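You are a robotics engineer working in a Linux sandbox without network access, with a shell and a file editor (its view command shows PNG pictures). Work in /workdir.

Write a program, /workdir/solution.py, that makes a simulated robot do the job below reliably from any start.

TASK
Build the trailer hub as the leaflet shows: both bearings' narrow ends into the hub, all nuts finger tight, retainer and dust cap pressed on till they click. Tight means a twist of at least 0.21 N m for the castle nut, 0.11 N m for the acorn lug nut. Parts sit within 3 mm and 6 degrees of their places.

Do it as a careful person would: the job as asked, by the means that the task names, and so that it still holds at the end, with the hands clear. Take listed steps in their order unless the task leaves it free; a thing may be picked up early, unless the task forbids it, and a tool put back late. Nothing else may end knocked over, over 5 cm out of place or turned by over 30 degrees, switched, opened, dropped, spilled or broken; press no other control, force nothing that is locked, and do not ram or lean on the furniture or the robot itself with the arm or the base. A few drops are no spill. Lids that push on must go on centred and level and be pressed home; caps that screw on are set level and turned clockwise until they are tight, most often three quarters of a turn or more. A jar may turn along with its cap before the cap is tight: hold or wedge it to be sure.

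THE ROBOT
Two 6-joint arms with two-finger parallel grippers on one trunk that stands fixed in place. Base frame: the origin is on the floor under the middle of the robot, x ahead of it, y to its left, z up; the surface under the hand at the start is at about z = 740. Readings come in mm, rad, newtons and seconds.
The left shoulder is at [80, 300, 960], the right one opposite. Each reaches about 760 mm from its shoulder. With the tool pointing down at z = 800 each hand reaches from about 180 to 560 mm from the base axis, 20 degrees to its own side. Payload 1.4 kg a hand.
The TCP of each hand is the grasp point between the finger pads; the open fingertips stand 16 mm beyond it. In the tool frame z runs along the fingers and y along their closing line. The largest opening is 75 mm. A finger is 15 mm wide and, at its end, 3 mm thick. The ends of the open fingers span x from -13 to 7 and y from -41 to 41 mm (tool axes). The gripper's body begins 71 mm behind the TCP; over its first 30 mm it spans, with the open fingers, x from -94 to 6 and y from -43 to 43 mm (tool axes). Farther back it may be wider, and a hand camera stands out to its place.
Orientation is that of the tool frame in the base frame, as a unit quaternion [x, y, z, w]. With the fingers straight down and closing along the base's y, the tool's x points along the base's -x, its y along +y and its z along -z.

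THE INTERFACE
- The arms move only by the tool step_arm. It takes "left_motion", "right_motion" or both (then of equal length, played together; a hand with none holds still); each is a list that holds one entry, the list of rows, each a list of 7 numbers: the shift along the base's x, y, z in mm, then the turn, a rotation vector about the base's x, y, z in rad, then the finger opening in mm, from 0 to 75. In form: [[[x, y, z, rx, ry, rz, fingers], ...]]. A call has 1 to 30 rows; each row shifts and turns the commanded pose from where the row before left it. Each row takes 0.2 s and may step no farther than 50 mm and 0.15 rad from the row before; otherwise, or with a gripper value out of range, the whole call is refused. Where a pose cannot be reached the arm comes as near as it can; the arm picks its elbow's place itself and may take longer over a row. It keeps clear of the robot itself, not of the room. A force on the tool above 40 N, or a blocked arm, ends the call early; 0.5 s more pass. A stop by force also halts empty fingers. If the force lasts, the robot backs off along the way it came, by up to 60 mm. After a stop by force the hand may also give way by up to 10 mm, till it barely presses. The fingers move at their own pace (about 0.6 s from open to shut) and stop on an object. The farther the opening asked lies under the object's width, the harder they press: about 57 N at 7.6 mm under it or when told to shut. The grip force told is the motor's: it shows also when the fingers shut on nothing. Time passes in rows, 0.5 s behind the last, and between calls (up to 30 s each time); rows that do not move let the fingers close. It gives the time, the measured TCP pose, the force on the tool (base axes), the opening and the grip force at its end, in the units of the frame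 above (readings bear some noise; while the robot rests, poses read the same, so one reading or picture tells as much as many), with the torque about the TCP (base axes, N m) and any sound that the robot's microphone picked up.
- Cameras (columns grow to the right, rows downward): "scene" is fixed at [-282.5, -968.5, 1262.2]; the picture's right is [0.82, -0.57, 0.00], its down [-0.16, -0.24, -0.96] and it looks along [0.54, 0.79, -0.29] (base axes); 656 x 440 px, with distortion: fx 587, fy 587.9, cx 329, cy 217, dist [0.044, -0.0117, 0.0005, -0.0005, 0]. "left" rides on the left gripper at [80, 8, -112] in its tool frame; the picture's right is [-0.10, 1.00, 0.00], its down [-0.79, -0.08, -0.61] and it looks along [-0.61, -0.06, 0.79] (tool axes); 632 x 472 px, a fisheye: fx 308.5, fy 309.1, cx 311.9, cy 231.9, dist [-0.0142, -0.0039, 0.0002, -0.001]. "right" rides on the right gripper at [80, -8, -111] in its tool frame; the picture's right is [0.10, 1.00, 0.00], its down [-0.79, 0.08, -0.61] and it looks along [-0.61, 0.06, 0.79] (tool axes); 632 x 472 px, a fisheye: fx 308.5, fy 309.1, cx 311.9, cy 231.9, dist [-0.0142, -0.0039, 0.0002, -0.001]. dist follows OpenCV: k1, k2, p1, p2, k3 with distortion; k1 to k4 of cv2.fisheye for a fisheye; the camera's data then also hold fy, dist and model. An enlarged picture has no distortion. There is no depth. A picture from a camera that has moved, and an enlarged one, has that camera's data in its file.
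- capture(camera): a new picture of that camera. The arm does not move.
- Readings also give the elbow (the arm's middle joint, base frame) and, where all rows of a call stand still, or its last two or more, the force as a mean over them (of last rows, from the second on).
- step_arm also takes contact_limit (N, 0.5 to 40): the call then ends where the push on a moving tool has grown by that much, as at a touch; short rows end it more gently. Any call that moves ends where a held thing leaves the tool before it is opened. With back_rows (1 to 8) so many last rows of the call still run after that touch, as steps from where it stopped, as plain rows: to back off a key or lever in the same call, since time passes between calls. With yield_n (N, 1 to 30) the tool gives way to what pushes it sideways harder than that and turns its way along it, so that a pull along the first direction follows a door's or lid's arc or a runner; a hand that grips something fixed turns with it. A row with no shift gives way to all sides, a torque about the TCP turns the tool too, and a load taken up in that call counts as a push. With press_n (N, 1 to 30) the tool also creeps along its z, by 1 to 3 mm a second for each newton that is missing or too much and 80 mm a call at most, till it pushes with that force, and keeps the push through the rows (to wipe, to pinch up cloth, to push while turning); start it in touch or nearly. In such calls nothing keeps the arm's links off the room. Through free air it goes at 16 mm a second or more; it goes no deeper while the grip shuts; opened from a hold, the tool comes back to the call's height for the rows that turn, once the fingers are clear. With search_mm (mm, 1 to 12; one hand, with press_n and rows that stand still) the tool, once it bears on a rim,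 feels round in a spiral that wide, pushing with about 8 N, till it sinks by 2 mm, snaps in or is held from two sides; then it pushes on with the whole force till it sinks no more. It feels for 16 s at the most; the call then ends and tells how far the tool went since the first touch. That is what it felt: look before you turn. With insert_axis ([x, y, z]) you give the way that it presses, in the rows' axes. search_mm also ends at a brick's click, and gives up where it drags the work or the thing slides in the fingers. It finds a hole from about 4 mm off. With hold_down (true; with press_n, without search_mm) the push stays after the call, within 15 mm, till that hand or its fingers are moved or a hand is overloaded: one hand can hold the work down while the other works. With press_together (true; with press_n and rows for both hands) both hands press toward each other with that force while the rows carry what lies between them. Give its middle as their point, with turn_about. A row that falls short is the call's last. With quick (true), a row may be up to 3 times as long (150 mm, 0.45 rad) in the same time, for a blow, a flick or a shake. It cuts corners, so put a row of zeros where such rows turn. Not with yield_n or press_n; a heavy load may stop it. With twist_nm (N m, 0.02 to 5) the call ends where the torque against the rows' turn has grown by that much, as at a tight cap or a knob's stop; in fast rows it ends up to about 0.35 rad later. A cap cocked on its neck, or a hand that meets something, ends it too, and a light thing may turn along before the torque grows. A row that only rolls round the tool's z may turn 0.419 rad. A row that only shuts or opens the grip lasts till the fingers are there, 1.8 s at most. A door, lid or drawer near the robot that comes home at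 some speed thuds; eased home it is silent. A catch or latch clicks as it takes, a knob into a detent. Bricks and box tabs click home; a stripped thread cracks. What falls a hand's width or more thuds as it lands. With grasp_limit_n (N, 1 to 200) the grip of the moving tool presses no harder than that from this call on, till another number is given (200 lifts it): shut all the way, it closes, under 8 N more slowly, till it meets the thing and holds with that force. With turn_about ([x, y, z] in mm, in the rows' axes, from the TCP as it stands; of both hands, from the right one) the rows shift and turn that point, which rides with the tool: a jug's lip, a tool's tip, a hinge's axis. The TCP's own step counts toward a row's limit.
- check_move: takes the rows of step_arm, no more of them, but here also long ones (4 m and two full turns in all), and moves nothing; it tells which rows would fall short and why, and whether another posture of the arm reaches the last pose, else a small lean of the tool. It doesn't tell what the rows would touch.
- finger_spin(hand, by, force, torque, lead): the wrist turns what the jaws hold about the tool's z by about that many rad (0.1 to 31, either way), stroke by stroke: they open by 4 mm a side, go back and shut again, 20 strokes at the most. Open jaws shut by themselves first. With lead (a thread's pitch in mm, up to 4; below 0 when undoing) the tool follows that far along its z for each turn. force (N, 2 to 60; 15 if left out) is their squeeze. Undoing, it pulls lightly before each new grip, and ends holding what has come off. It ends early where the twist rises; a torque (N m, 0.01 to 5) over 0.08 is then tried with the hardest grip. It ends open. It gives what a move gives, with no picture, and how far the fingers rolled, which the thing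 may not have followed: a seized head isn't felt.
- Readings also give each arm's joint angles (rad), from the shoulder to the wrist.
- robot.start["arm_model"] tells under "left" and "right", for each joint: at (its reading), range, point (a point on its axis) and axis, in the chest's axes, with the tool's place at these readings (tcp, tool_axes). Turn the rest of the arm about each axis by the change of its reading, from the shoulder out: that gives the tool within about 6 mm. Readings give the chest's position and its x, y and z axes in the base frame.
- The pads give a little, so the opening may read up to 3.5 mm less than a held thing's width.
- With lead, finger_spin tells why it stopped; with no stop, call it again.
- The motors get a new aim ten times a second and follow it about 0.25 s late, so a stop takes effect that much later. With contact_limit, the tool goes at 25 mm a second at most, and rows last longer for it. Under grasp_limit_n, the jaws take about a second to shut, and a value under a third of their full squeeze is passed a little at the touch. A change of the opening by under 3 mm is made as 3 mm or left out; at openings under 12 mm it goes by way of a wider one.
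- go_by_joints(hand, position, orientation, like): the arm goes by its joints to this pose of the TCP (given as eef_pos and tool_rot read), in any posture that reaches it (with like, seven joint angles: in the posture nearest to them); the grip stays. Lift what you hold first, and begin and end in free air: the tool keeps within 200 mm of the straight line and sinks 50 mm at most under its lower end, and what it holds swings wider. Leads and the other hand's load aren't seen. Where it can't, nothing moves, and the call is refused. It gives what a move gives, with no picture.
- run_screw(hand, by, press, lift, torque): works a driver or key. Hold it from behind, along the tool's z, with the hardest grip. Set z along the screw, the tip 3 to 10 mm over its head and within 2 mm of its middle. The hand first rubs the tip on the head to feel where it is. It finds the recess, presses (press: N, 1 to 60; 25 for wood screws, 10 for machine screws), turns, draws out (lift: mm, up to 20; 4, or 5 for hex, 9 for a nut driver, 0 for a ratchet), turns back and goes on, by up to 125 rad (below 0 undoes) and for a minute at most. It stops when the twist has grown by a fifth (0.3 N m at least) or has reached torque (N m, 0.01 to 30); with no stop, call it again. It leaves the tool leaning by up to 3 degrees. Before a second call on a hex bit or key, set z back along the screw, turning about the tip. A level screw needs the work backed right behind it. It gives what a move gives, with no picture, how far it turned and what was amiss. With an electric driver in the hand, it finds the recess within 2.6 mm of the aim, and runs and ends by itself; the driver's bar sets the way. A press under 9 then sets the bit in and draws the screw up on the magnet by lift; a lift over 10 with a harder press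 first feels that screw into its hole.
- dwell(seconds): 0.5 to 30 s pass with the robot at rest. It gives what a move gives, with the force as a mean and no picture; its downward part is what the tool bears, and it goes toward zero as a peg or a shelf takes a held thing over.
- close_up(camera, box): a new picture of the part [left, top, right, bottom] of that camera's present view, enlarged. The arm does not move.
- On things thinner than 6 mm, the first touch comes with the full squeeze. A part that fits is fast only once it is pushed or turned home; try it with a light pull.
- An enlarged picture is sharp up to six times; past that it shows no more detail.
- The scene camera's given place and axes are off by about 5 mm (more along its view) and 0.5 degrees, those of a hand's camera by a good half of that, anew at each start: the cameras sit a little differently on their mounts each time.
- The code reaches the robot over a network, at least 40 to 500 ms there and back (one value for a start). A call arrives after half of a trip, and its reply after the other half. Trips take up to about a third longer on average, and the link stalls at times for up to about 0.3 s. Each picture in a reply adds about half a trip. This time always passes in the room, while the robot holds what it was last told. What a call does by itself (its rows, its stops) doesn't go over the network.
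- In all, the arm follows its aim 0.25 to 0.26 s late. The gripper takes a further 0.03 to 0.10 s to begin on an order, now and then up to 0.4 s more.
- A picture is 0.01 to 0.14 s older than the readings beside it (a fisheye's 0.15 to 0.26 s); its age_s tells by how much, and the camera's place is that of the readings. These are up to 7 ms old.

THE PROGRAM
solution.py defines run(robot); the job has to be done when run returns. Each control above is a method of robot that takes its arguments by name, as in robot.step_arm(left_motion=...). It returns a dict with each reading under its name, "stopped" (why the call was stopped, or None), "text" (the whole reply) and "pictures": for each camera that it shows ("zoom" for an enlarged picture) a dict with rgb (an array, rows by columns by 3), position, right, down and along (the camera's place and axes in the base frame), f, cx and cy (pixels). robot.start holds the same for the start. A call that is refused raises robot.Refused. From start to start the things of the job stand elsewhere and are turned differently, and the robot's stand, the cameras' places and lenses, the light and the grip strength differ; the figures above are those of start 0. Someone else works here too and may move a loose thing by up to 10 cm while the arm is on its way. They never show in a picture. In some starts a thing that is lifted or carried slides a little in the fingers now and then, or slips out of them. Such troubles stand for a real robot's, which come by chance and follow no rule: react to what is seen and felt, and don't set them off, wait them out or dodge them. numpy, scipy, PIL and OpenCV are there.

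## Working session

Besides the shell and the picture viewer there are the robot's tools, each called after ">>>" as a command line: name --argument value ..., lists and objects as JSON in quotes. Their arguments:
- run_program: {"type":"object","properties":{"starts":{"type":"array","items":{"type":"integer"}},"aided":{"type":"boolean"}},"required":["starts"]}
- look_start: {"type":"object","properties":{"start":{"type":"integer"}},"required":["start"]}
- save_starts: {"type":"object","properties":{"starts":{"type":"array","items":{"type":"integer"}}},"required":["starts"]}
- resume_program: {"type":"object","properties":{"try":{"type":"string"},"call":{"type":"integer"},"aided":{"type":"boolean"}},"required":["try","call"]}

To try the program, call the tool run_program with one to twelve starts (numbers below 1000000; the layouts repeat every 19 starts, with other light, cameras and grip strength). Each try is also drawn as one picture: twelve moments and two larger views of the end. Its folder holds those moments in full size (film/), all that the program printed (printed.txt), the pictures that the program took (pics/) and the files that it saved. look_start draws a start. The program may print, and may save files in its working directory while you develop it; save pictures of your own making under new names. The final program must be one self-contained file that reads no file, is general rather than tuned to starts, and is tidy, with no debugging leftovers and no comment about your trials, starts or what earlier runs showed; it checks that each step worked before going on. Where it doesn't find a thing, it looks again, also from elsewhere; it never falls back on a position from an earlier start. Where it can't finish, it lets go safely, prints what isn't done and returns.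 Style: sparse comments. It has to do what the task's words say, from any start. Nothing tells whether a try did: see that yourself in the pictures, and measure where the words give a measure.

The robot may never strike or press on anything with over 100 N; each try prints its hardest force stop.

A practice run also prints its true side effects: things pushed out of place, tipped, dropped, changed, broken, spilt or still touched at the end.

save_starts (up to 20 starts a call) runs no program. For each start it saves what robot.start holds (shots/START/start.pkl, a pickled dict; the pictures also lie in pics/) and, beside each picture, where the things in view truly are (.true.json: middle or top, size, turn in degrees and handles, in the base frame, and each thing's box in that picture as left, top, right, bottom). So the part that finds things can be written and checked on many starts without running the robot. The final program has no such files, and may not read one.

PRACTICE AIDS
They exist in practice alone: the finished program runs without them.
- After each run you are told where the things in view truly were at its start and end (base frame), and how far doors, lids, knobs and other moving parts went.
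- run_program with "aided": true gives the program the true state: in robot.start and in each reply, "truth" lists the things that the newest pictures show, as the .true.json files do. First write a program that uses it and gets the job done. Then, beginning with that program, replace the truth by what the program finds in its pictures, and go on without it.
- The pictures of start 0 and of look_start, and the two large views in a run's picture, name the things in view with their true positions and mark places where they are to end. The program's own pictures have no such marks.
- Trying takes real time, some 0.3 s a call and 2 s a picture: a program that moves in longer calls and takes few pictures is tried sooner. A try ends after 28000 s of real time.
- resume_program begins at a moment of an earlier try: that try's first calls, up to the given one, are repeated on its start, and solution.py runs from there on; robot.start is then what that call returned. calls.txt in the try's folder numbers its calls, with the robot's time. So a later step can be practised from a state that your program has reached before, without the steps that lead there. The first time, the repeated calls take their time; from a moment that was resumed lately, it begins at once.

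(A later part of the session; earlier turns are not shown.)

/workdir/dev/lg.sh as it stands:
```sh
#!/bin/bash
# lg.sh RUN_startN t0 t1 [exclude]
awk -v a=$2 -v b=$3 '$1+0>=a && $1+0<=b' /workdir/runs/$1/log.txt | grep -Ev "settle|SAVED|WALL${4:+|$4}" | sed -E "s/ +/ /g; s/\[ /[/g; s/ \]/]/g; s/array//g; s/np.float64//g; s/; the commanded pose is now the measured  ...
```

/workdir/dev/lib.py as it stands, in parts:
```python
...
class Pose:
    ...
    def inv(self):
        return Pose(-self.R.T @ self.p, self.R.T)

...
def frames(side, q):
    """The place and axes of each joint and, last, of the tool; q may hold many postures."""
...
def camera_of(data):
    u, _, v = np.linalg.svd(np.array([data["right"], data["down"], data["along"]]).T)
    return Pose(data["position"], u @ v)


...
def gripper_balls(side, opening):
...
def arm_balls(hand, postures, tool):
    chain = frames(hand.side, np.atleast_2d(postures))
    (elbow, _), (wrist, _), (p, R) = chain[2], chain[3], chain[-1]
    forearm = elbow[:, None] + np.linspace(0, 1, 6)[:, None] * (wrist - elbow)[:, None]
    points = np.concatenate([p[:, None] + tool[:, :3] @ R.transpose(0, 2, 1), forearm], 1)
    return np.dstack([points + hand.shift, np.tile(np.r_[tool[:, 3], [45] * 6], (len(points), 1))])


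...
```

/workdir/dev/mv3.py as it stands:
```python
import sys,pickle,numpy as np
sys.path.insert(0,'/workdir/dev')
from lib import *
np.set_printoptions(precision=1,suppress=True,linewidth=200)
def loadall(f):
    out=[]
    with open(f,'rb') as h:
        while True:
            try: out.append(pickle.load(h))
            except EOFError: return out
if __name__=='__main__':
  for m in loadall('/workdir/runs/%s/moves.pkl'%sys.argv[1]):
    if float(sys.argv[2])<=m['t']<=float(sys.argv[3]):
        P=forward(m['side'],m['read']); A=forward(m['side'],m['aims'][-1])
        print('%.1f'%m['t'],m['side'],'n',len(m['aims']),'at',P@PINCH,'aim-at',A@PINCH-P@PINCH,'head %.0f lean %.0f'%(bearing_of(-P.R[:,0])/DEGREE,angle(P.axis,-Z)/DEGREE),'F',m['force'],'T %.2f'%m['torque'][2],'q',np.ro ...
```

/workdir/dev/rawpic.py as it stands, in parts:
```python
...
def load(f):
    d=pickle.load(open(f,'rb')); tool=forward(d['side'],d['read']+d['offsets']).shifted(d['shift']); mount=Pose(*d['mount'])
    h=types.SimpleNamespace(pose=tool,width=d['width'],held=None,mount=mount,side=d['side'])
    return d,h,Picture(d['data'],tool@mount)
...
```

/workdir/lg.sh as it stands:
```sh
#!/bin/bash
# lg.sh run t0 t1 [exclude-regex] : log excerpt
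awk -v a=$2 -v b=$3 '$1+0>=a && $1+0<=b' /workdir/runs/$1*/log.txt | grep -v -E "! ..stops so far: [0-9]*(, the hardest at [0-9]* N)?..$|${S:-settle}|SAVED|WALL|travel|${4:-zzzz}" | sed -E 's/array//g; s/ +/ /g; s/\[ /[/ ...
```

>>> run_program --starts '[0,2,4,6,1,3,5,7]' --aided true

```text
start 0: the program ran to its end; ended at 255 s after 113 calls; force stops 0; side effects: none; picture: runs/061_start0/film.png
truly, at the start (base frame, mm): hub grease seal middle [276.0, -129.0, 745.0], turned -108.0 degrees; tapered hub bearing middle [454.0, -177.0, 757.0], turned -34.0 degrees; alloy wheel hub middle [389.0, 363.0, 777.0], turned 4.0 degrees; tapered hub bearing middle [350.0, -230.0, 757.0], turned -90.0 degrees; spindle washer middle [435.0, -240.0, 759.0], turned -90.0 degrees; castle nut middle [515.0, 171.0, 754.0], turned -21.0 degrees; nut retainer middle [519.0, 88.0, 754.0], turned 88.0 degrees; hub dust cap middle [280.0, 187.0, 758.0], turned -99.0 degrees; acorn lug nut middle [585.0, -192.0, 750.0], turned -145.0 degrees; acorn lug nut middle [582.0, -135.0, 750.0], turned 133.0 degrees; acorn lug nut middle [406.0, -10.0, 752.0], turned 123.0 degrees; acorn lug nut middle [369.0, -117.0, 760.0], turned 5.0 degrees; acorn lug nut middle [488.0, -303.0, 750.0], turned 100.0 degrees; hub parts board middle [425.0, -155.0, 749.0], turned -90.0 degrees; leaflet middle [753.0, 110.0, 873.0], turned -104.0 degrees
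truly, at the end (base frame, mm): hub grease seal middle [276.0, -129.0, 745.0], turned -108.0 degrees; tapered hub bearing middle [454.0, -177.0, 757.0], turned -34.0 degrees; alloy wheel hub middle [363.0, 386.0, 787.0], turned 49.0 degrees; tapered hub bearing middle [350.0, -230.0, 757.0], turned -90.0 degrees; spindle washer middle [435.0, -240.0, 759.0], turned -90.0 degrees; castle nut middle [515.0, 171.0, 754.0], turned -21.0 degrees; nut retainer middle [519.0, 88.0, 754.0], turned 88.0 degrees; hub dust cap middle [280.0, 187.0, 758.0], turned -99.0 degrees; acorn lug nut middle [585.0, -192.0, 750.0], turned -145.0 degrees; acorn lug nut middle [582.0, -135.0, 750.0], turned 133.0 degrees; acorn lug nut middle [406.0, -10.0, 752.0], turned 123.0 degrees; acorn lug nut middle [369.0, -117.0, 760.0], turned 5.0 degrees; acorn lug nut middle [488.0, -303.0, 750.0], turned 100.0 degrees
END AttributeError("'Hand' object has no attribute 'get'") 0 troubles 0 min 7

start 2: the program ran to its end; ended at 283 s after 128 calls; force stops 0; side effects: none; picture: runs/061_start2/film.png
truly, at the start (base frame, mm): hub grease seal middle [244.0, 370.0, 745.0], turned -85.0 degrees; tapered hub bearing middle [337.0, -32.0, 757.0], turned -138.0 degrees; alloy wheel hub middle [392.0, 498.0, 777.0], turned 173.0 degrees; tapered hub bearing middle [266.0, -113.0, 757.0], turned -94.0 degrees; spindle washer middle [350.0, -130.0, 759.0], turned -94.0 degrees; castle nut middle [294.0, 305.0, 748.0], turned 57.0 degrees; nut retainer middle [568.0, -88.0, 747.0], turned 147.0 degrees; hub dust cap middle [252.0, 497.0, 758.0], turned 118.0 degrees; acorn lug nut middle [307.0, 225.0, 750.0], turned 170.0 degrees; acorn lug nut middle [437.0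, -206.0, 750.0], turned 149.0 degrees; acorn lug nut middle [486.0, -3.0, 750.0], turned -9.0 degrees; acorn lug nut middle [235.0, 125.0, 750.0], turned -42.0 degrees; acorn lug nut middle [533.0, 172.0, 750.0], turned 120.0 degrees; hub parts board middle [347.0, -44.0, 749.0], turned -94.0 degrees; leaflet middle [707.0, 279.0, 873.0], turned -93.0 degrees
truly, at the end (base frame, mm): hub grease seal middle [244.0, 370.0, 745.0], turned -85.0 degrees; tapered hub bearing middle [337.0, -32.0, 757.0], turned -138.0 degrees; alloy wheel hub middle [465.0, 481.0, 788.0], turned -100.0 degrees; tapered hub bearing middle [266.0, -113.0, 757.0], turned -94.0 degrees; spindle washer middle [350.0, -130.0, 759.0], turned -94.0 degrees; castle nut middle [294.0, 305.0, 748.0], turned 57.0 degrees; hub dust cap middle [252.0, 497.0, 758.0], turned 118.0 degrees; acorn lug nut middle [307.0, 225.0, 750.0], turned 170.0 degrees; acorn lug nut middle [437.0, -206.0, 750.0], turned 149.0 degrees; acorn lug nut middle [486.0, -3.0, 750.0], turned -9.0 degrees; acorn lug nut middle [235.0, 125.0, 750.0], turned -42.0 degrees; acorn lug nut middle [533.0, 172.0, 750.0], turned 120.0 degrees; leaflet middle [707.0, 279.0, 873.0], turned -93.0 degrees
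END AttributeError("'Hand' object has no attribute 'get'") 0 troubles 0 min 8

start 4: the program ran to its end; ended at 224 s after 94 calls; force stops 0; side effects: none; picture: runs/061_start4/film.png
truly, at the start (base frame, mm): hub grease seal middle [492.0, 410.0, 745.0], turned -16.0 degrees; tapered hub bearing middle [665.0, 105.0, 747.0], turned -19.0 degrees; alloy wheel hub middle [343.0, 332.0, 777.0], turned 146.0 degrees; tapered hub bearing middle [400.0, -30.0, 757.0], turned -90.0 degrees; spindle washer middle [485.0, -40.0, 759.0], turned -90.0 degrees; castle nut middle [620.0, 225.0, 748.0], turned -116.0 degrees; nut retainer middle [591.0, 394.0, 747.0], turned -9.0 degrees; hub dust cap middle [368.0, 572.0, 758.0], turned -128.0 degrees; acorn lug nut middle [375.0, 193.0, 750.0], turned 120.0 degrees; acorn lug nut middle [332.0, -52.0, 750.0], turned -107.0 degrees; acorn lug nut middle [634.0, 327.0, 750.0], turned -163.0 degrees; acorn lug nut middle [646.0, -22.0, 750.0], turned -101.0 degrees; acorn lug nut middle [506.0, 92.0, 760.0], turned 5.0 degrees; hub parts board middle [475.0, 45.0, 749.0], turned -90.0 degrees; copper head gasket middle [380.0, -695.0, 755.0], turned -90.0 degrees; gasket rest middle [380.0, -695.0, 747.0], turned -90.0 degrees
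truly, at the end (base frame, mm): hub grease seal middle [492.0, 410.0, 745.0], turned -16.0 degrees; tapered hub bearing middle [665.0, 105.0, 747.0], turned -19.0 degrees; alloy wheel hub middle [343.0, 332.0, 777.0], turned 146.0 degrees; tapered hub bearing middle [400.0, -30.0, 757.0], turned -90.0 degrees; spindle washer middle [485.0, -40.0, 759.0], turned -90.0 degrees; castle nut middle [620.0, 225.0, 748.0], turned -116.0 degrees; nut retainer middle [591.0, 394.0, 747.0], turned -9.0 degrees; hub dust cap middle [368.0, 572.0, 758.0], turned -128.0 degrees; acorn lug nut middle [375.0, 193.0, 750.0], turned 120.0 degrees; acorn lug nut middle [332.0, -52.0, 750.0], turned -107.0 degrees; acorn lug nut middle [634.0, 327.0, 750.0], turned -163.0 degrees; acorn lug nut middle [646.0, -22.0, 750.0], turned -101.0 degrees; acorn lug nut middle [506.0, 92.0, 760.0], turned 5.0 degrees
Stopped no free grasp 0

start 6: the program ran to its end; ended at 238 s after 108 calls; force stops 0; side effects: none; picture: runs/061_start6/film.png
truly, at the start (base frame, mm): hub grease seal middle [565.0, -181.0, 750.0], turned -1.0 degrees; tapered hub bearing middle [425.0, -31.0, 757.0], turned 97.0 degrees; alloy wheel hub middle [516.0, 407.0, 777.0], turned -84.0 degrees; tapered hub bearing middle [368.0, -85.0, 757.0], turned -104.0 degrees; spindle washer middle [448.0, -116.0, 759.0], turned -104.0 degrees; castle nut middle [309.0, 294.0, 748.0], turned 5.0 degrees; nut retainer middle [563.0, 272.0, 747.0], turned -95.0 degrees; hub dust cap middle [295.0, 384.0, 758.0], turned -32.0 degrees; acorn lug nut middle [380.0, 323.0, 755.0], turned -99.0 degrees; acorn lug nut middle [276.0, -135.0, 750.0], turned 104.0 degrees; acorn lug nut middle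 [574.0, -44.0, 759.0], turned -126.0 degrees; acorn lug nut middle [579.0, 209.0, 750.0], turned 30.0 degrees; acorn lug nut middle [572.0, 103.0, 750.0], turned -111.0 degrees; hub parts board middle [459.0, -31.0, 749.0], turned -104.0 degrees; leaflet middle [766.0, 227.0, 873.0], turned -95.0 degrees
truly, at the end (base frame, mm): hub grease seal middle [565.0, -181.0, 750.0], turned -1.0 degrees; tapered hub bearing middle [425.0, -31.0, 757.0], turned 97.0 degrees; alloy wheel hub middle [549.0, 429.0, 777.0], turned -72.0 degrees; tapered hub bearing middle [368.0, -85.0, 757.0], turned -104.0 degrees; spindle washer middle [448.0, -116.0, 759.0], turned -104.0 degrees; castle nut middle [309.0, 294.0, 748.0], turned 5.0 degrees; nut retainer middle [563.0, 272.0, 747.0], turned -95.0 degrees; acorn lug nut middle [380.0, 323.0, 755.0], turned -99.0 degrees; acorn lug nut middle [276.0, -135.0, 750.0], turned 104.0 degrees; acorn lug nut middle [574.0, -44.0, 759.0], turned -126.0 degrees; acorn lug nut middle [579.0, 209.0, 750.0], turned 30.0 degrees; acorn lug nut middle [572.0, 103.0, 750.0], turned -111.0 degrees; leaflet middle [766.0, 227.0, 873.0], turned -95.0 degrees
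END AttributeError("'Hand' object has no attribute 'get'") 0 troubles 0 min 7

start 1: the program ran to its end; ended at 244 s after 94 calls; force stops 0; side effects: none; picture: runs/061_start1/film.png
truly, at the start (base frame, mm): hub grease seal middle [620.0, -264.0, 751.0], turned -6.0 degrees; tapered hub bearing middle [619.0, 162.0, 747.0], turned -76.0 degrees; alloy wheel hub middle [520.0, 395.0, 777.0], turned 10.0 degrees; tapered hub bearing middle [428.0, -222.0, 757.0], turned -80.0 degrees; spindle washer middle [514.0, -218.0, 759.0], turned -80.0 degrees; castle nut middle [396.0, 245.0, 748.0], turned -160.0 degrees; nut retainer middle [336.0, 168.0, 747.0], turned -77.0 degrees; hub dust cap middle [359.0, 431.0, 758.0], turned -142.0 degrees; acorn lug nut middle [609.0, 16.0, 750.0], turned -82.0 degrees; acorn lug nut middle [299.0, -101.0, 750.0], turned -171.0 degrees; acorn lug nut middle [428.0, 178.0, 750.0], turned 2.0 degrees; acorn lug nut middle [335.0, 65.0, 750.0], turned 42.0 degrees; acorn lug nut middle [649.0, -147.0, 750.0], turned 145.0 degrees; hub parts board middle [490.0, -136.0, 749.0], turned -80.0 degrees; leaflet middle [787.0, 252.0, 873.0], turned -89.0 degrees
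truly, at the end (base frame, mm): hub grease seal middle [620.0, -264.0, 751.0], turned -6.0 degrees; tapered hub bearing middle [619.0, 162.0, 747.0], turned -76.0 degrees; alloy wheel hub middle [520.0, 395.0, 777.0], turned 10.0 degrees; tapered hub bearing middle [428.0, -222.0, 757.0], turned -80.0 degrees; spindle washer middle [514.0, -218.0, 759.0], turned -80.0 degrees; castle nut middle [396.0, 245.0, 748.0], turned -160.0 degrees; nut retainer middle [336.0, 168.0, 747.0], turned -77.0 degrees; hub dust cap middle [352.0, 340.0, 758.0], turned -142.0 degrees; acorn lug nut middle [609.0, 16.0, 750.0], turned -82.0 degrees; acorn lug nut middle [299.0, -101.0, 750.0], turned -171.0 degrees; acorn lug nut middle [428.0, 178.0, 750.0], turned 2.0 degrees; acorn lug nut middle [335.0, 65.0, 750.0], turned 42.0 degrees; acorn lug nut middle [649.0, -147.0, 750.0], turned 145.0 degrees
Stopped cannot find the dust cap 0

start 3: the program ran to its end; ended at 238 s after 96 calls; force stops 0; side effects: none; picture: runs/061_start3/film.png
truly, at the start (base frame, mm): hub grease seal middle [435.0, 46.0, 750.0], turned 56.0 degrees; tapered hub bearing middle [257.0, -10.0, 747.0], turned 52.0 degrees; alloy wheel hub middle [422.0, 322.0, 777.0], turned -149.0 degrees; tapered hub bearing middle [350.0, -180.0, 757.0], turned -90.0 degrees; spindle washer middle [435.0, -190.0, 759.0], turned -90.0 degrees; castle nut middle [581.0, 291.0, 748.0], turned 150.0 degrees; nut retainer middle [448.0, -31.0, 757.0], turned 55.0 degrees; hub dust cap middle [274.0, 166.0, 758.0], turned -120.0 degrees; acorn lug nut middle [381.0, -257.0, 750.0], turned -35.0 degrees; acorn lug nut middle [334.0, 67.0, 750.0], turned -28.0 degrees; acorn lug nut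 middle [273.0, -129.0, 750.0], turned 35.0 degrees; acorn lug nut middle [528.0, -64.0, 760.0], turned 125.0 degrees; acorn lug nut middle [589.0, -211.0, 750.0], turned 61.0 degrees; hub parts board middle [425.0, -105.0, 749.0], turned -90.0 degrees; leaflet middle [756.0, 216.0, 873.0], turned -89.0 degrees
truly, at the end (base frame, mm): hub grease seal middle [435.0, 46.0, 750.0], turned 56.0 degrees; tapered hub bearing middle [257.0, -10.0, 747.0], turned 52.0 degrees; alloy wheel hub middle [425.0, 320.0, 777.0], turned -147.0 degrees; tapered hub bearing middle [350.0, -180.0, 757.0], turned -90.0 degrees; spindle washer middle [435.0, -190.0, 759.0], turned -90.0 degrees; castle nut middle [581.0, 291.0, 748.0], turned 150.0 degrees; nut retainer middle [448.0, -31.0, 757.0], turned 55.0 degrees; hub dust cap middle [278.0, 163.0, 758.0], turned -120.0 degrees; acorn lug nut middle [381.0, -257.0, 750.0], turned -35.0 degrees; acorn lug nut middle [334.0, 67.0, 750.0], turned -28.0 degrees; acorn lug nut middle [273.0, -129.0, 750.0], turned 35.0 degrees; acorn lug nut middle [528.0, -64.0, 760.0], turned 125.0 degrees; acorn lug nut middle [589.0, -211.0, 750.0], turned 61.0 degrees
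Stopped stopped in row 7 (left hand): the arm was blocked (forearm on something outside); the commanded pose is now the measured one 0

start 5: the program ran to its end; ended at 296 s after 115 calls; force stops 0; side effects: none; picture: runs/061_start5/film.png
truly, at the start (base frame, mm): hub grease seal middle [341.0, 168.0, 751.0], turned 106.0 degrees; tapered hub bearing middle [492.0, 128.0, 757.0], turned -120.0 degrees; alloy wheel hub middle [508.0, 450.0, 777.0], turned -47.0 degrees; tapered hub bearing middle [411.0, -26.0, 757.0], turned -83.0 degrees; spindle washer middle [497.0, -26.0, 759.0], turned -83.0 degrees; castle nut middle [357.0, 320.0, 748.0], turned 40.0 degrees; nut retainer middle [550.0, 38.0, 757.0], turned -175.0 degrees; hub dust cap middle [319.0, 423.0, 758.0], turned -110.0 degrees; acorn lug nut middle [415.0, 290.0, 750.0], turned -164.0 degrees; acorn lug nut middle [596.0, -118.0, 750.0], turned 65.0 degrees; acorn lug nut middle [640.0, 297.0, 750.0], turned 176.0 degrees; acorn lug nut middle [542.0, -127.0, 750.0], turned 72.0 degrees; acorn lug nut middle [289.0, 24.0, 750.0], turned 118.0 degrees; hub parts board middle [477.0, 57.0, 749.0], turned -83.0 degrees; leaflet middle [812.0, 326.0, 873.0], turned -95.0 degrees; copper head gasket middle [380.0, -695.0, 755.0], turned -90.0 degrees
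truly, at the end (base frame, mm): hub grease seal middle [341.0, 168.0, 751.0], turned 106.0 degrees; tapered hub bearing middle [492.0, 128.0, 757.0], turned -120.0 degrees; alloy wheel hub middle [508.0, 450.0, 777.0], turned -47.0 degrees; tapered hub bearing middle [411.0, -26.0, 757.0], turned -83.0 degrees; spindle washer middle [497.0, -26.0, 759.0], turned -83.0 degrees; castle nut middle [357.0, 320.0, 748.0], turned 40.0 degrees; nut retainer middle [550.0, 38.0, 757.0], turned -175.0 degrees; hub dust cap middle [380.0, 497.0, 758.0], turned -47.0 degrees; acorn lug nut middle [415.0, 290.0, 750.0], turned -164.0 degrees; acorn lug nut middle [596.0, -118.0, 750.0], turned 65.0 degrees; acorn lug nut middle [640.0, 297.0, 750.0], turned 176.0 degrees; acorn lug nut middle [542.0, -127.0, 750.0], turned 72.0 degrees; acorn lug nut middle [289.0, 24.0, 750.0], turned 118.0 degrees
Stopped stopped in row 6 (left hand): the arm was blocked; the commanded pose is now the measured one 0

start 7: the program ran to its end; ended at 252 s after 110 calls; force stops 0; side effects: none; picture: runs/061_start7/film.png
truly, at the start (base frame, mm): hub grease seal middle [328.0, -123.0, 745.0], turned 7.0 degrees; tapered hub bearing middle [449.0, 101.0, 747.0], turned -31.0 degrees; alloy wheel hub middle [543.0, 440.0, 777.0], turned 35.0 degrees; tapered hub bearing middle [400.0, -130.0, 757.0], turned -90.0 degrees; spindle washer middle [485.0, -140.0, 759.0], turned -90.0 degrees; castle nut middle [317.0, 200.0, 748.0], turned -179.0 degrees; nut retainer middle [427.0, 219.0, 753.0], turned -138.0 degrees; hub dust cap middle [365.0, 492.0, 758.0], turned 164.0 degrees; acorn lug nut middle [601.0, 236.0, 750.0], turned -97.0 degrees; acorn lug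 nut middle [445.0, -44.0, 760.0], turned 170.0 degrees; acorn lug nut middle [515.0, 86.0, 750.0], turned 90.0 degrees; acorn lug nut middle [388.0, 154.0, 750.0], turned -117.0 degrees; acorn lug nut middle [481.0, -246.0, 750.0], turned 158.0 degrees; hub parts board middle [475.0, -55.0, 749.0], turned -90.0 degrees; leaflet middle [791.0, 115.0, 873.0], turned -100.0 degrees
truly, at the end (base frame, mm): hub grease seal middle [328.0, -123.0, 745.0], turned 7.0 degrees; tapered hub bearing middle [449.0, 101.0, 747.0], turned -31.0 degrees; alloy wheel hub middle [543.0, 440.0, 777.0], turned 35.0 degrees; tapered hub bearing middle [400.0, -130.0, 757.0], turned -90.0 degrees; spindle washer middle [485.0, -140.0, 759.0], turned -90.0 degrees; castle nut middle [317.0, 200.0, 748.0], turned -179.0 degrees; nut retainer middle [427.0, 219.0, 753.0], turned -138.0 degrees; hub dust cap middle [379.0, 476.0, 766.0], turned 2.0 degrees; acorn lug nut middle [601.0, 236.0, 750.0], turned -97.0 degrees; acorn lug nut middle [445.0, -44.0, 760.0], turned 170.0 degrees; acorn lug nut middle [515.0, 86.0, 750.0], turned 90.0 degrees; acorn lug nut middle [388.0, 154.0, 750.0], turned -117.0 degrees; acorn lug nut middle [481.0, -246.0, 750.0], turned 158.0 degrees
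END AttributeError("'Hand' object has no attribute 'get'") 0 troubles 0 min 7
```

```bash
cd /workdir; grep -n "def tell" dev/*.py; for n in 3 5 1 7; do echo == $n; W=200 dev/lg.sh 061_start$n 170 300 "close in|fix|found|seen|calibr" | grep -v "^ *File\|\^\^" | tail -14; done
```

```text
dev/aid.py:16:def tell(reply,*names):
dev/devtools.py:43:def tell(hand,*names,above=0):
== 3
 171.4 travel right [487.29 -241.53 994.67] attempts 0 n 29 None
 182.8 travel right [395.47 -136.19 1001.93] attempts 0 n 13 None
 195.3 travel right [285.06 -54.87 1001.93] attempts 0 n 15 None
 201.3 travel right [327.71 -457.65 1177.32] attempts 0 n 53 None
 208.4 travel left [495.39 85.99 998.06] attempts 0 n 45 None
 214.2 travel left [276.27 175.98 811.36] attempts 41 n 68 None
 225.8 see dust cap (([-3.32, -3.31, 3.93]), 1.1) 0.85
 228.1 see dust cap (([-2.17, -1.22, -0.2]), 1.0) 0.84
 230.9 ! ['the left forearm leant on something, up to 23 N', 'stops so far: 1', 'stopped in row 7 (left hand): the arm was blocked (forearm on something outside)']
 230.9 Traceback (most recent call last):
 230.9 travel left [359.17 453.71 1177.96] attempts 2 n 46 None
 231.9 ! ['stops so far: 1']
 237.8 ! ['stops so far: 1']
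== 5
 267.7 ! ['stops so far: 1']
 267.7 travel left [369.57 493.9 804.32] attempts 99 n 46 [91 89 77 79 73 59]
 272.8 ! ['stops so far: 1']
 278.9 ! ['stops so far: 1']
 280.8 ! ['stops so far: 1']
 282.6 ! ['stops so far: 1']
 284.3 ! ['stops so far: 1']
 285.4 ! ['stops so far: 1']
 287.1 ! ['stops so far: 1']
 289.2 ! ['stops so far: 1']
 289.2 see dust cap (([-1.87, 0.48, 0.55]), 0.8) 0.64
 289.2 put dust cap [377.42 501.48 758.35] [0. -0.01 1.]
 289.2 travel left [340.64 449.17 1178.8] attempts 0 n 44 None
 295.8 ! ['stops so far: 1']
== 1
 174.3 travel right [306.69 -253.01 1003.28] attempts 0 n 28 None
 178.4 travel right [495.08 -238.41 993.16] attempts 0 n 29 None
 187.2 travel right [401.73 -130.9 999.59] attempts 0 n 13 None
 200.6 travel right [288.97 -47.67 999.59] attempts 0 n 15 None
 210.0 travel right [337.55 -454.57 1178.53] attempts 0 n 53 None
 217.2 travel left [495.15 87.37 996.93] attempts 0 n 46 None
 223.0 travel left [329. 222.92 1009.38] attempts 0 n 34 None
 229.3 travel left [357.71 428.84 812.95] attempts 0 n 41 None
 237.6 see dust cap (([-12.64, 0.88, 52.57]), 175.7) 0.21
 237.6 Traceback (most recent call last):
 237.6 travel left [355.96 450.62 1177.92] attempts 0 n 39 None
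== 7
 196.0 travel left [469.77 96.97 991.35] attempts 0 n 41 None
 201.3 travel left [301.89 227.76 1012.43] attempts 0 n 26 None
 208.1 travel left [467.33 370.47 991.35] attempts 0 n 17 None
 217.5 travel left [362.21 493.38 812.95] attempts 0 n 53 None
 226.4 see dust cap (([-4.81, 0.8 , 1.89]), 0.3) 0.60
 228.2 see dust cap (([-0.33, -0.09, -0.17]), 0.4) 0.56
 232.4 gripping, miss [-0.84 -1.23 0.04]
 236.2 lifted dust cap w 48.20 27.50
 236.2 feel dust cap [-0.37 1.04 0.54] [-0.43 0.78 0.6] 0.45 w 48.20
 236.2 travel left [381.46 468.05 809.78] attempts 91 n 35 [56 54 58 60 59]
 251.6 see dust cap (([4.01, 0.07, 1.31]), 97.7) 0.49
 251.6 put dust cap [379.3 477.85 766.98] [0.15 -0.98 -0.13]
 251.6 CRAFT dust cap [379.3 477.85 766.98] [0.15 -0.98 -0.13]
 251.6 Traceback (most recent call last):
```

```bash
cd /workdir; for n in 3 5; do python3 dev/mv3.py 061_start$n 200 300 q | tail -6 | cut -c1-190; tail -8 runs/061_start$n/calls.txt | tr '\n' ';'; echo; grep -B1 -A12 Traceback runs/061_start$n/log.txt | grep "in " | sed 's/.*in //' | tr '\n' ' '; echo; done
```

```text
201.3 -1 n 10 at [291.8 -60.9 987.9] aim-at [-1.2  0.3  2.4] head 48 lean 9 F [2.1 1.5 0.9] T 0.00 q [0.82, 0.27, 1.42, 1.3, 1.61, -0.0]
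208.4 -1 n 29 at [ 338.8 -454.9 1158.9] aim-at [ 0.2 -1.3  0.2] head -29 lean 54 F [ 1.3 -0.5  1.9] T -0.01 q [-0.48, -0.35, 1.6, 0.95, 1.62, 0.01]
214.2 1 n 25 at [493.9  75.3 986. ] aim-at [ 0.7 -0.7 -4.6] head -25 lean 21 F [-3.6  2.8 -2.7] T -0.06 q [0.48, 0.77, 0.69, 1.31, 1.58, 0.04]
225.8 1 n 36 at [267.5 167.  796.3] aim-at [-0.8 -0.2 -1.8] head 67 lean 44 F [ 0.3 -1.1  0.7] T -0.04 q [-0.06, 0.54, 2.36, 0.53, 0.86, 1.04]
228.1 1 n 4 at [269.1 164.2 778.4] aim-at [-3.2  1.  -3.3] head 58 lean 42 F [-1.5  0.   1.3] T -0.01 q [-0.01, 0.65, 2.23, 0.61, 0.91, 0.92]
237.8 1 n 25 at [ 357.6  461.5 1185.5] aim-at [-1.1  4.8 12.8] head 29 lean 62 F [ 0.7  0.7 -0.8] T -0.02 q [-0.5, -0.36, 1.6, 0.82, 1.57, 0.01]
89 223.9 s step_arm;90 225.8 s step_arm;91 226.1 s close_up;92 228.1 s step_arm;93 228.3 s close_up;94 230.9 s step_arm;95 231.9 s go_by_joints;96 237.8 s step_arm;
row 7 (left hand): the arm was blocked (forearm on something outside); the commanded pose is now the measured one'] run build assemble (0.9,-0.9,1.4,-1.4,2.2)]) tipto take 
282.6 1 n 4 at [377.9 497.7 761.5] aim-at [ -5.6  -4.1 -10.6] head 28 lean 55 F [-0.8 -0.2  3.9] T 0.03 q [-0.59, 0.51, 2.69, -1.01, 1.48, -0.06]
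284.3 1 n 4 at [378.3 498.9 761.4] aim-at [ -7.   -5.5 -12.1] head 28 lean 55 F [-2.1 -0.3  5.4] T 0.05 q [-0.59, 0.51, 2.69, -1.02, 1.48, -0.06]
285.4 1 n 1 at [378.4 499.4 762.1] aim-at [1.3 0.4 0.7] head 28 lean 56 F [-0.5 -1.5  2. ] T 0.00 q [-0.59, 0.51, 2.69, -1.02, 1.48, -0.06]
287.1 1 n 3 at [378.4 499.4 762.1] aim-at [1.3 0.4 0.7] head 28 lean 56 F [ 0.2 -0.8 -0.2] T -0.01 q [-0.59, 0.51, 2.69, -1.02, 1.48, -0.06]
289.2 1 n 6 at [379.9 500.2 807.5] aim-at [3.6 2.6 7.3] head 28 lean 56 F [ 0.2 -0.4 -2.1] T -0.02 q [-0.59, 0.26, 2.68, -0.76, 1.48, -0.06]
295.8 1 n 24 at [ 349.9  450.7 1169.2] aim-at [-4.3 -1.5  4.7] head 26 lean 57 F [-1.   0.7 -1.4] T -0.04 q [-0.49, -0.36, 1.6, 0.9, 1.55, -0.02]
108 280.8 s step_arm;109 282.6 s step_arm;110 284.3 s step_arm;111 285.4 s step_arm;112 287.1 s step_arm;113 289.2 s step_arm;114 289.6 s close_up;115 295.8 s step_arm;
row 6 (left hand): the arm was blocked; the commanded pose is now the measured one'] run build assemble (0.9,-0.9,1.4,-1.4,2.2)]) tipto put 
```

View /workdir/runs/061_start3/film.png

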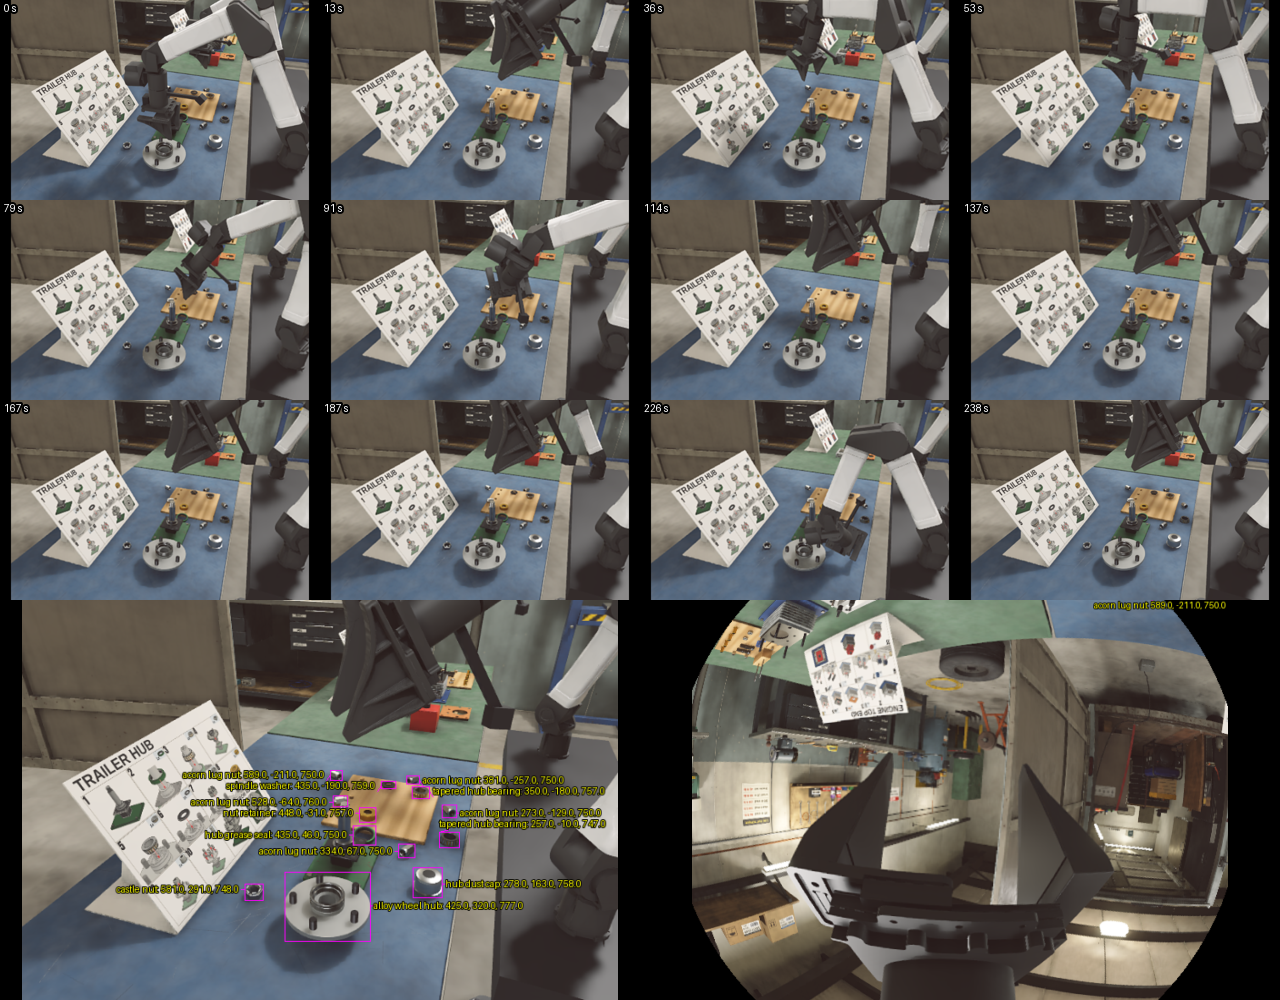

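```bash
cd /workdir; W=220 dev/lg.sh 061_start5 236 270 "close in|fix|found|seen|calibr" | grep -v "^ *File\|\^\^" | head -12; python3 dev/mv3.py 061_start5 245 275 q | cut -c1-190; cd dev; cat > t_arm.py <<'E'
import sys,pickle,json; sys.path.insert(0,'/workdir/dev')
from lib import *
S=pickle.load(open('/workdir/shots/0/start.pkl','rb')); d=S['pictures']['scene']; print({k:v for k,v in d.items() if k!='rgb'})
P=camera_of(d); k=4; im=cv2.resize(d['rgb'][:,:,::-1],None,fx=k,fy=k,interpolation=cv2.INTER_CUBIC); im=(255*(im/255.)**0.6).astype(np.uint8)
import types; h=types.SimpleNamespace(side=1,shift=np.zeros(3)); q=np.delete(S['left_joint angles'],2)
def pr(p):
    v=P.inv@p; x=v[:2]/v[2]; r2=x@x; x=x*(1+d['dist'][0]*r2+d['dist'][1]*r2*r2); return (np.array([d['cx'],d['cy']])+.5+x*d['f'])*k,d['f']*k/v[2]
us=[]
for b in arm_balls(h,q,gripper_balls(1,75))[0]:
    if b[3]>12:
        u,s=pr(b[:3]); cv2.circle(im,tuple(map(int,u)),int(b[3]*s),(0,255,255),1); us.append(u)
for p,R in frames(1,q): cv2.circle(im,tuple(map(int,pr(p)[0])),4,(0,0,255),-1)
u=np.array(us); a=np.maximum(u.min(0)-150,0).astype(int); b=(u.max(0)+170).astype(int); cv2.imwrite('/tmp/m.png',im[a[1]:b[1],a[0]:b[0]])
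E
python3 t_arm.py
```

```text
 246.5 see dust cap (([-2.29, -1.55, 4.64]), 0.6) 0.64
 249.1 see dust cap (([-0.38, -0.41, -0.86]), 0.7) 0.59
 253.4 gripping, miss [-0.14 -0.01 0.87]
 257.9 lifted dust cap w 47.60 25.90
 257.9 feel dust cap [-0.31 0.58 2.57] [-0.13 1.28 0.18] 0.58 w 47.60
 257.9 travel left [343.7 424.2 812.37] attempts 91 n 36 [67 66 71 64 64]
 263.5 ! ['the left forearm leant on something, up to 11 N']
 265.5 ! ['the left forearm leant on something, up to 24 N', 'stops so far: 1', 'stopped in row 6 (left hand): the arm was blocked']
 265.5 Traceback (most recent call last):
 267.7 ! ['stops so far: 1']
 267.7 travel left [369.57 493.9 804.32] attempts 99 n 46 [91 89 77 79 73 59]
246.5 1 n 25 at [323.1 427.  803.8] aim-at [-1.8 -2.3 -1.7] head -25 lean 56 F [0.2 0.  1.8] T 0.03 q [-0.86, 0.18, 2.62, -0.06, 0.64, -1.1]
249.1 1 n 4 at [323.5 428.1 791.5] aim-at [1.2 1.2 1.1] head -37 lean 57 F [-0.3 -1.8  0.7] T 0.06 q [-0.89, 0.33, 2.47, 0.21, 0.58, -1.44]
252.3 1 n 7 at [320.9 426.3 764.4] aim-at [-3.9 -2.9 -5.5] head -37 lean 57 F [0.3 0.8 1. ] T 0.00 q [-0.88, 0.43, 2.49, 0.09, 0.59, -1.44]
253.4 1 n 1 at [320.7 426.4 764.4] aim-at [1.3 1.2 0.9] head -36 lean 56 F [-0.6  0.6  0.1] T 0.02 q [-0.88, 0.43, 2.49, 0.09, 0.59, -1.43]
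255.7 1 n 3 at [320.5 427.  764.4] aim-at [1.5 0.6 0.9] head -36 lean 56 F [ 0.6  1.  -0.6] T 0.02 q [-0.89, 0.43, 2.49, 0.09, 0.59, -1.43]
257.9 1 n 6 at [319.8 425.4 804. ] aim-at [4.2 5.8 6.4] head -36 lean 56 F [ 0.3  0.1 -1.9] T -0.03 q [-0.88, 0.26, 2.48, 0.27, 0.59, -1.43]
263.5 1 n 20 at [336.7 440.9 802. ] aim-at [ 3.  -8.9 -4.1] head -50 lean 37 F [-3.7  1.9  0.9] T 0.03 q [-0.09, 0.8, 1.7, 1.07, 2.08, -0.84]
267.7 1 n 6 at [341.4 446.5 821.8] aim-at [5.3 1.1 7.1] head -48 lean 37 F [ 0.1  0.4 -2. ] T 0.00 q [-0.1, 0.75, 1.69, 1.1, 2.09, -0.84]
{'position': array([-282.5, -968.5, 1262.2]), 'right': array([ 0.82, -0.57,  0.  ]), 'down': array([-0.16, -0.24, -0.96]), 'along': array([ 0.54,  0.79, -0.29]), 'f': 587.0, 'cx': 329.0, 'cy': 217.0, 'fy': 587.9, 'dist': array([ 0.04, -0.01,  0.  , -0.  ,  0.  ]), 'model': 'radial', 'age_s': 0.087}
```

View /tmp/m.png

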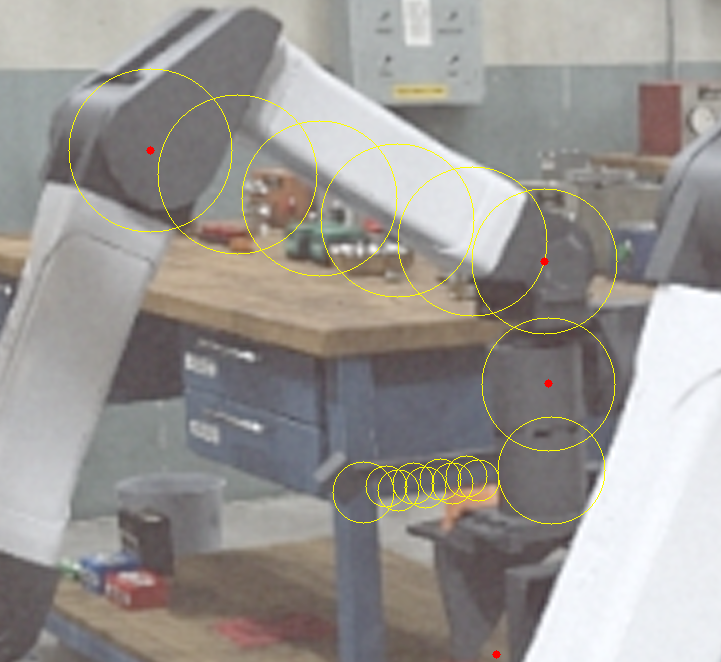

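```bash
cd /workdir; ls runs/061_start3/film | head -14 | tr '\n' ' '; python3 - <<'E'
import cv2,glob,numpy as np
a=sorted(glob.glob('/workdir/runs/061_start3/film/*.png')); b=sorted(glob.glob('/workdir/runs/061_start5/film/*.png'))
ims=[cv2.imread(f) for f in (a[0],a[10],b[10])]; print(ims[0].shape)
out=[(255*(cv2.resize(i[0:360,170:500],None,fx=1.4,fy=1.4,interpolation=cv2.INTER_CUBIC)/255.)**0.55).astype(np.uint8) for i in ims]
cv2.imwrite('/tmp/m.png',np.hstack(out))
E
```

```text
00_0s.png 01_13s.png 02_36s.png 03_53s.png 04_79s.png 05_91s.png 06_114s.png 07_137s.png 08_167s.png 09_187s.png 10_226s.png 11_238s.png (400, 640, 3)
```

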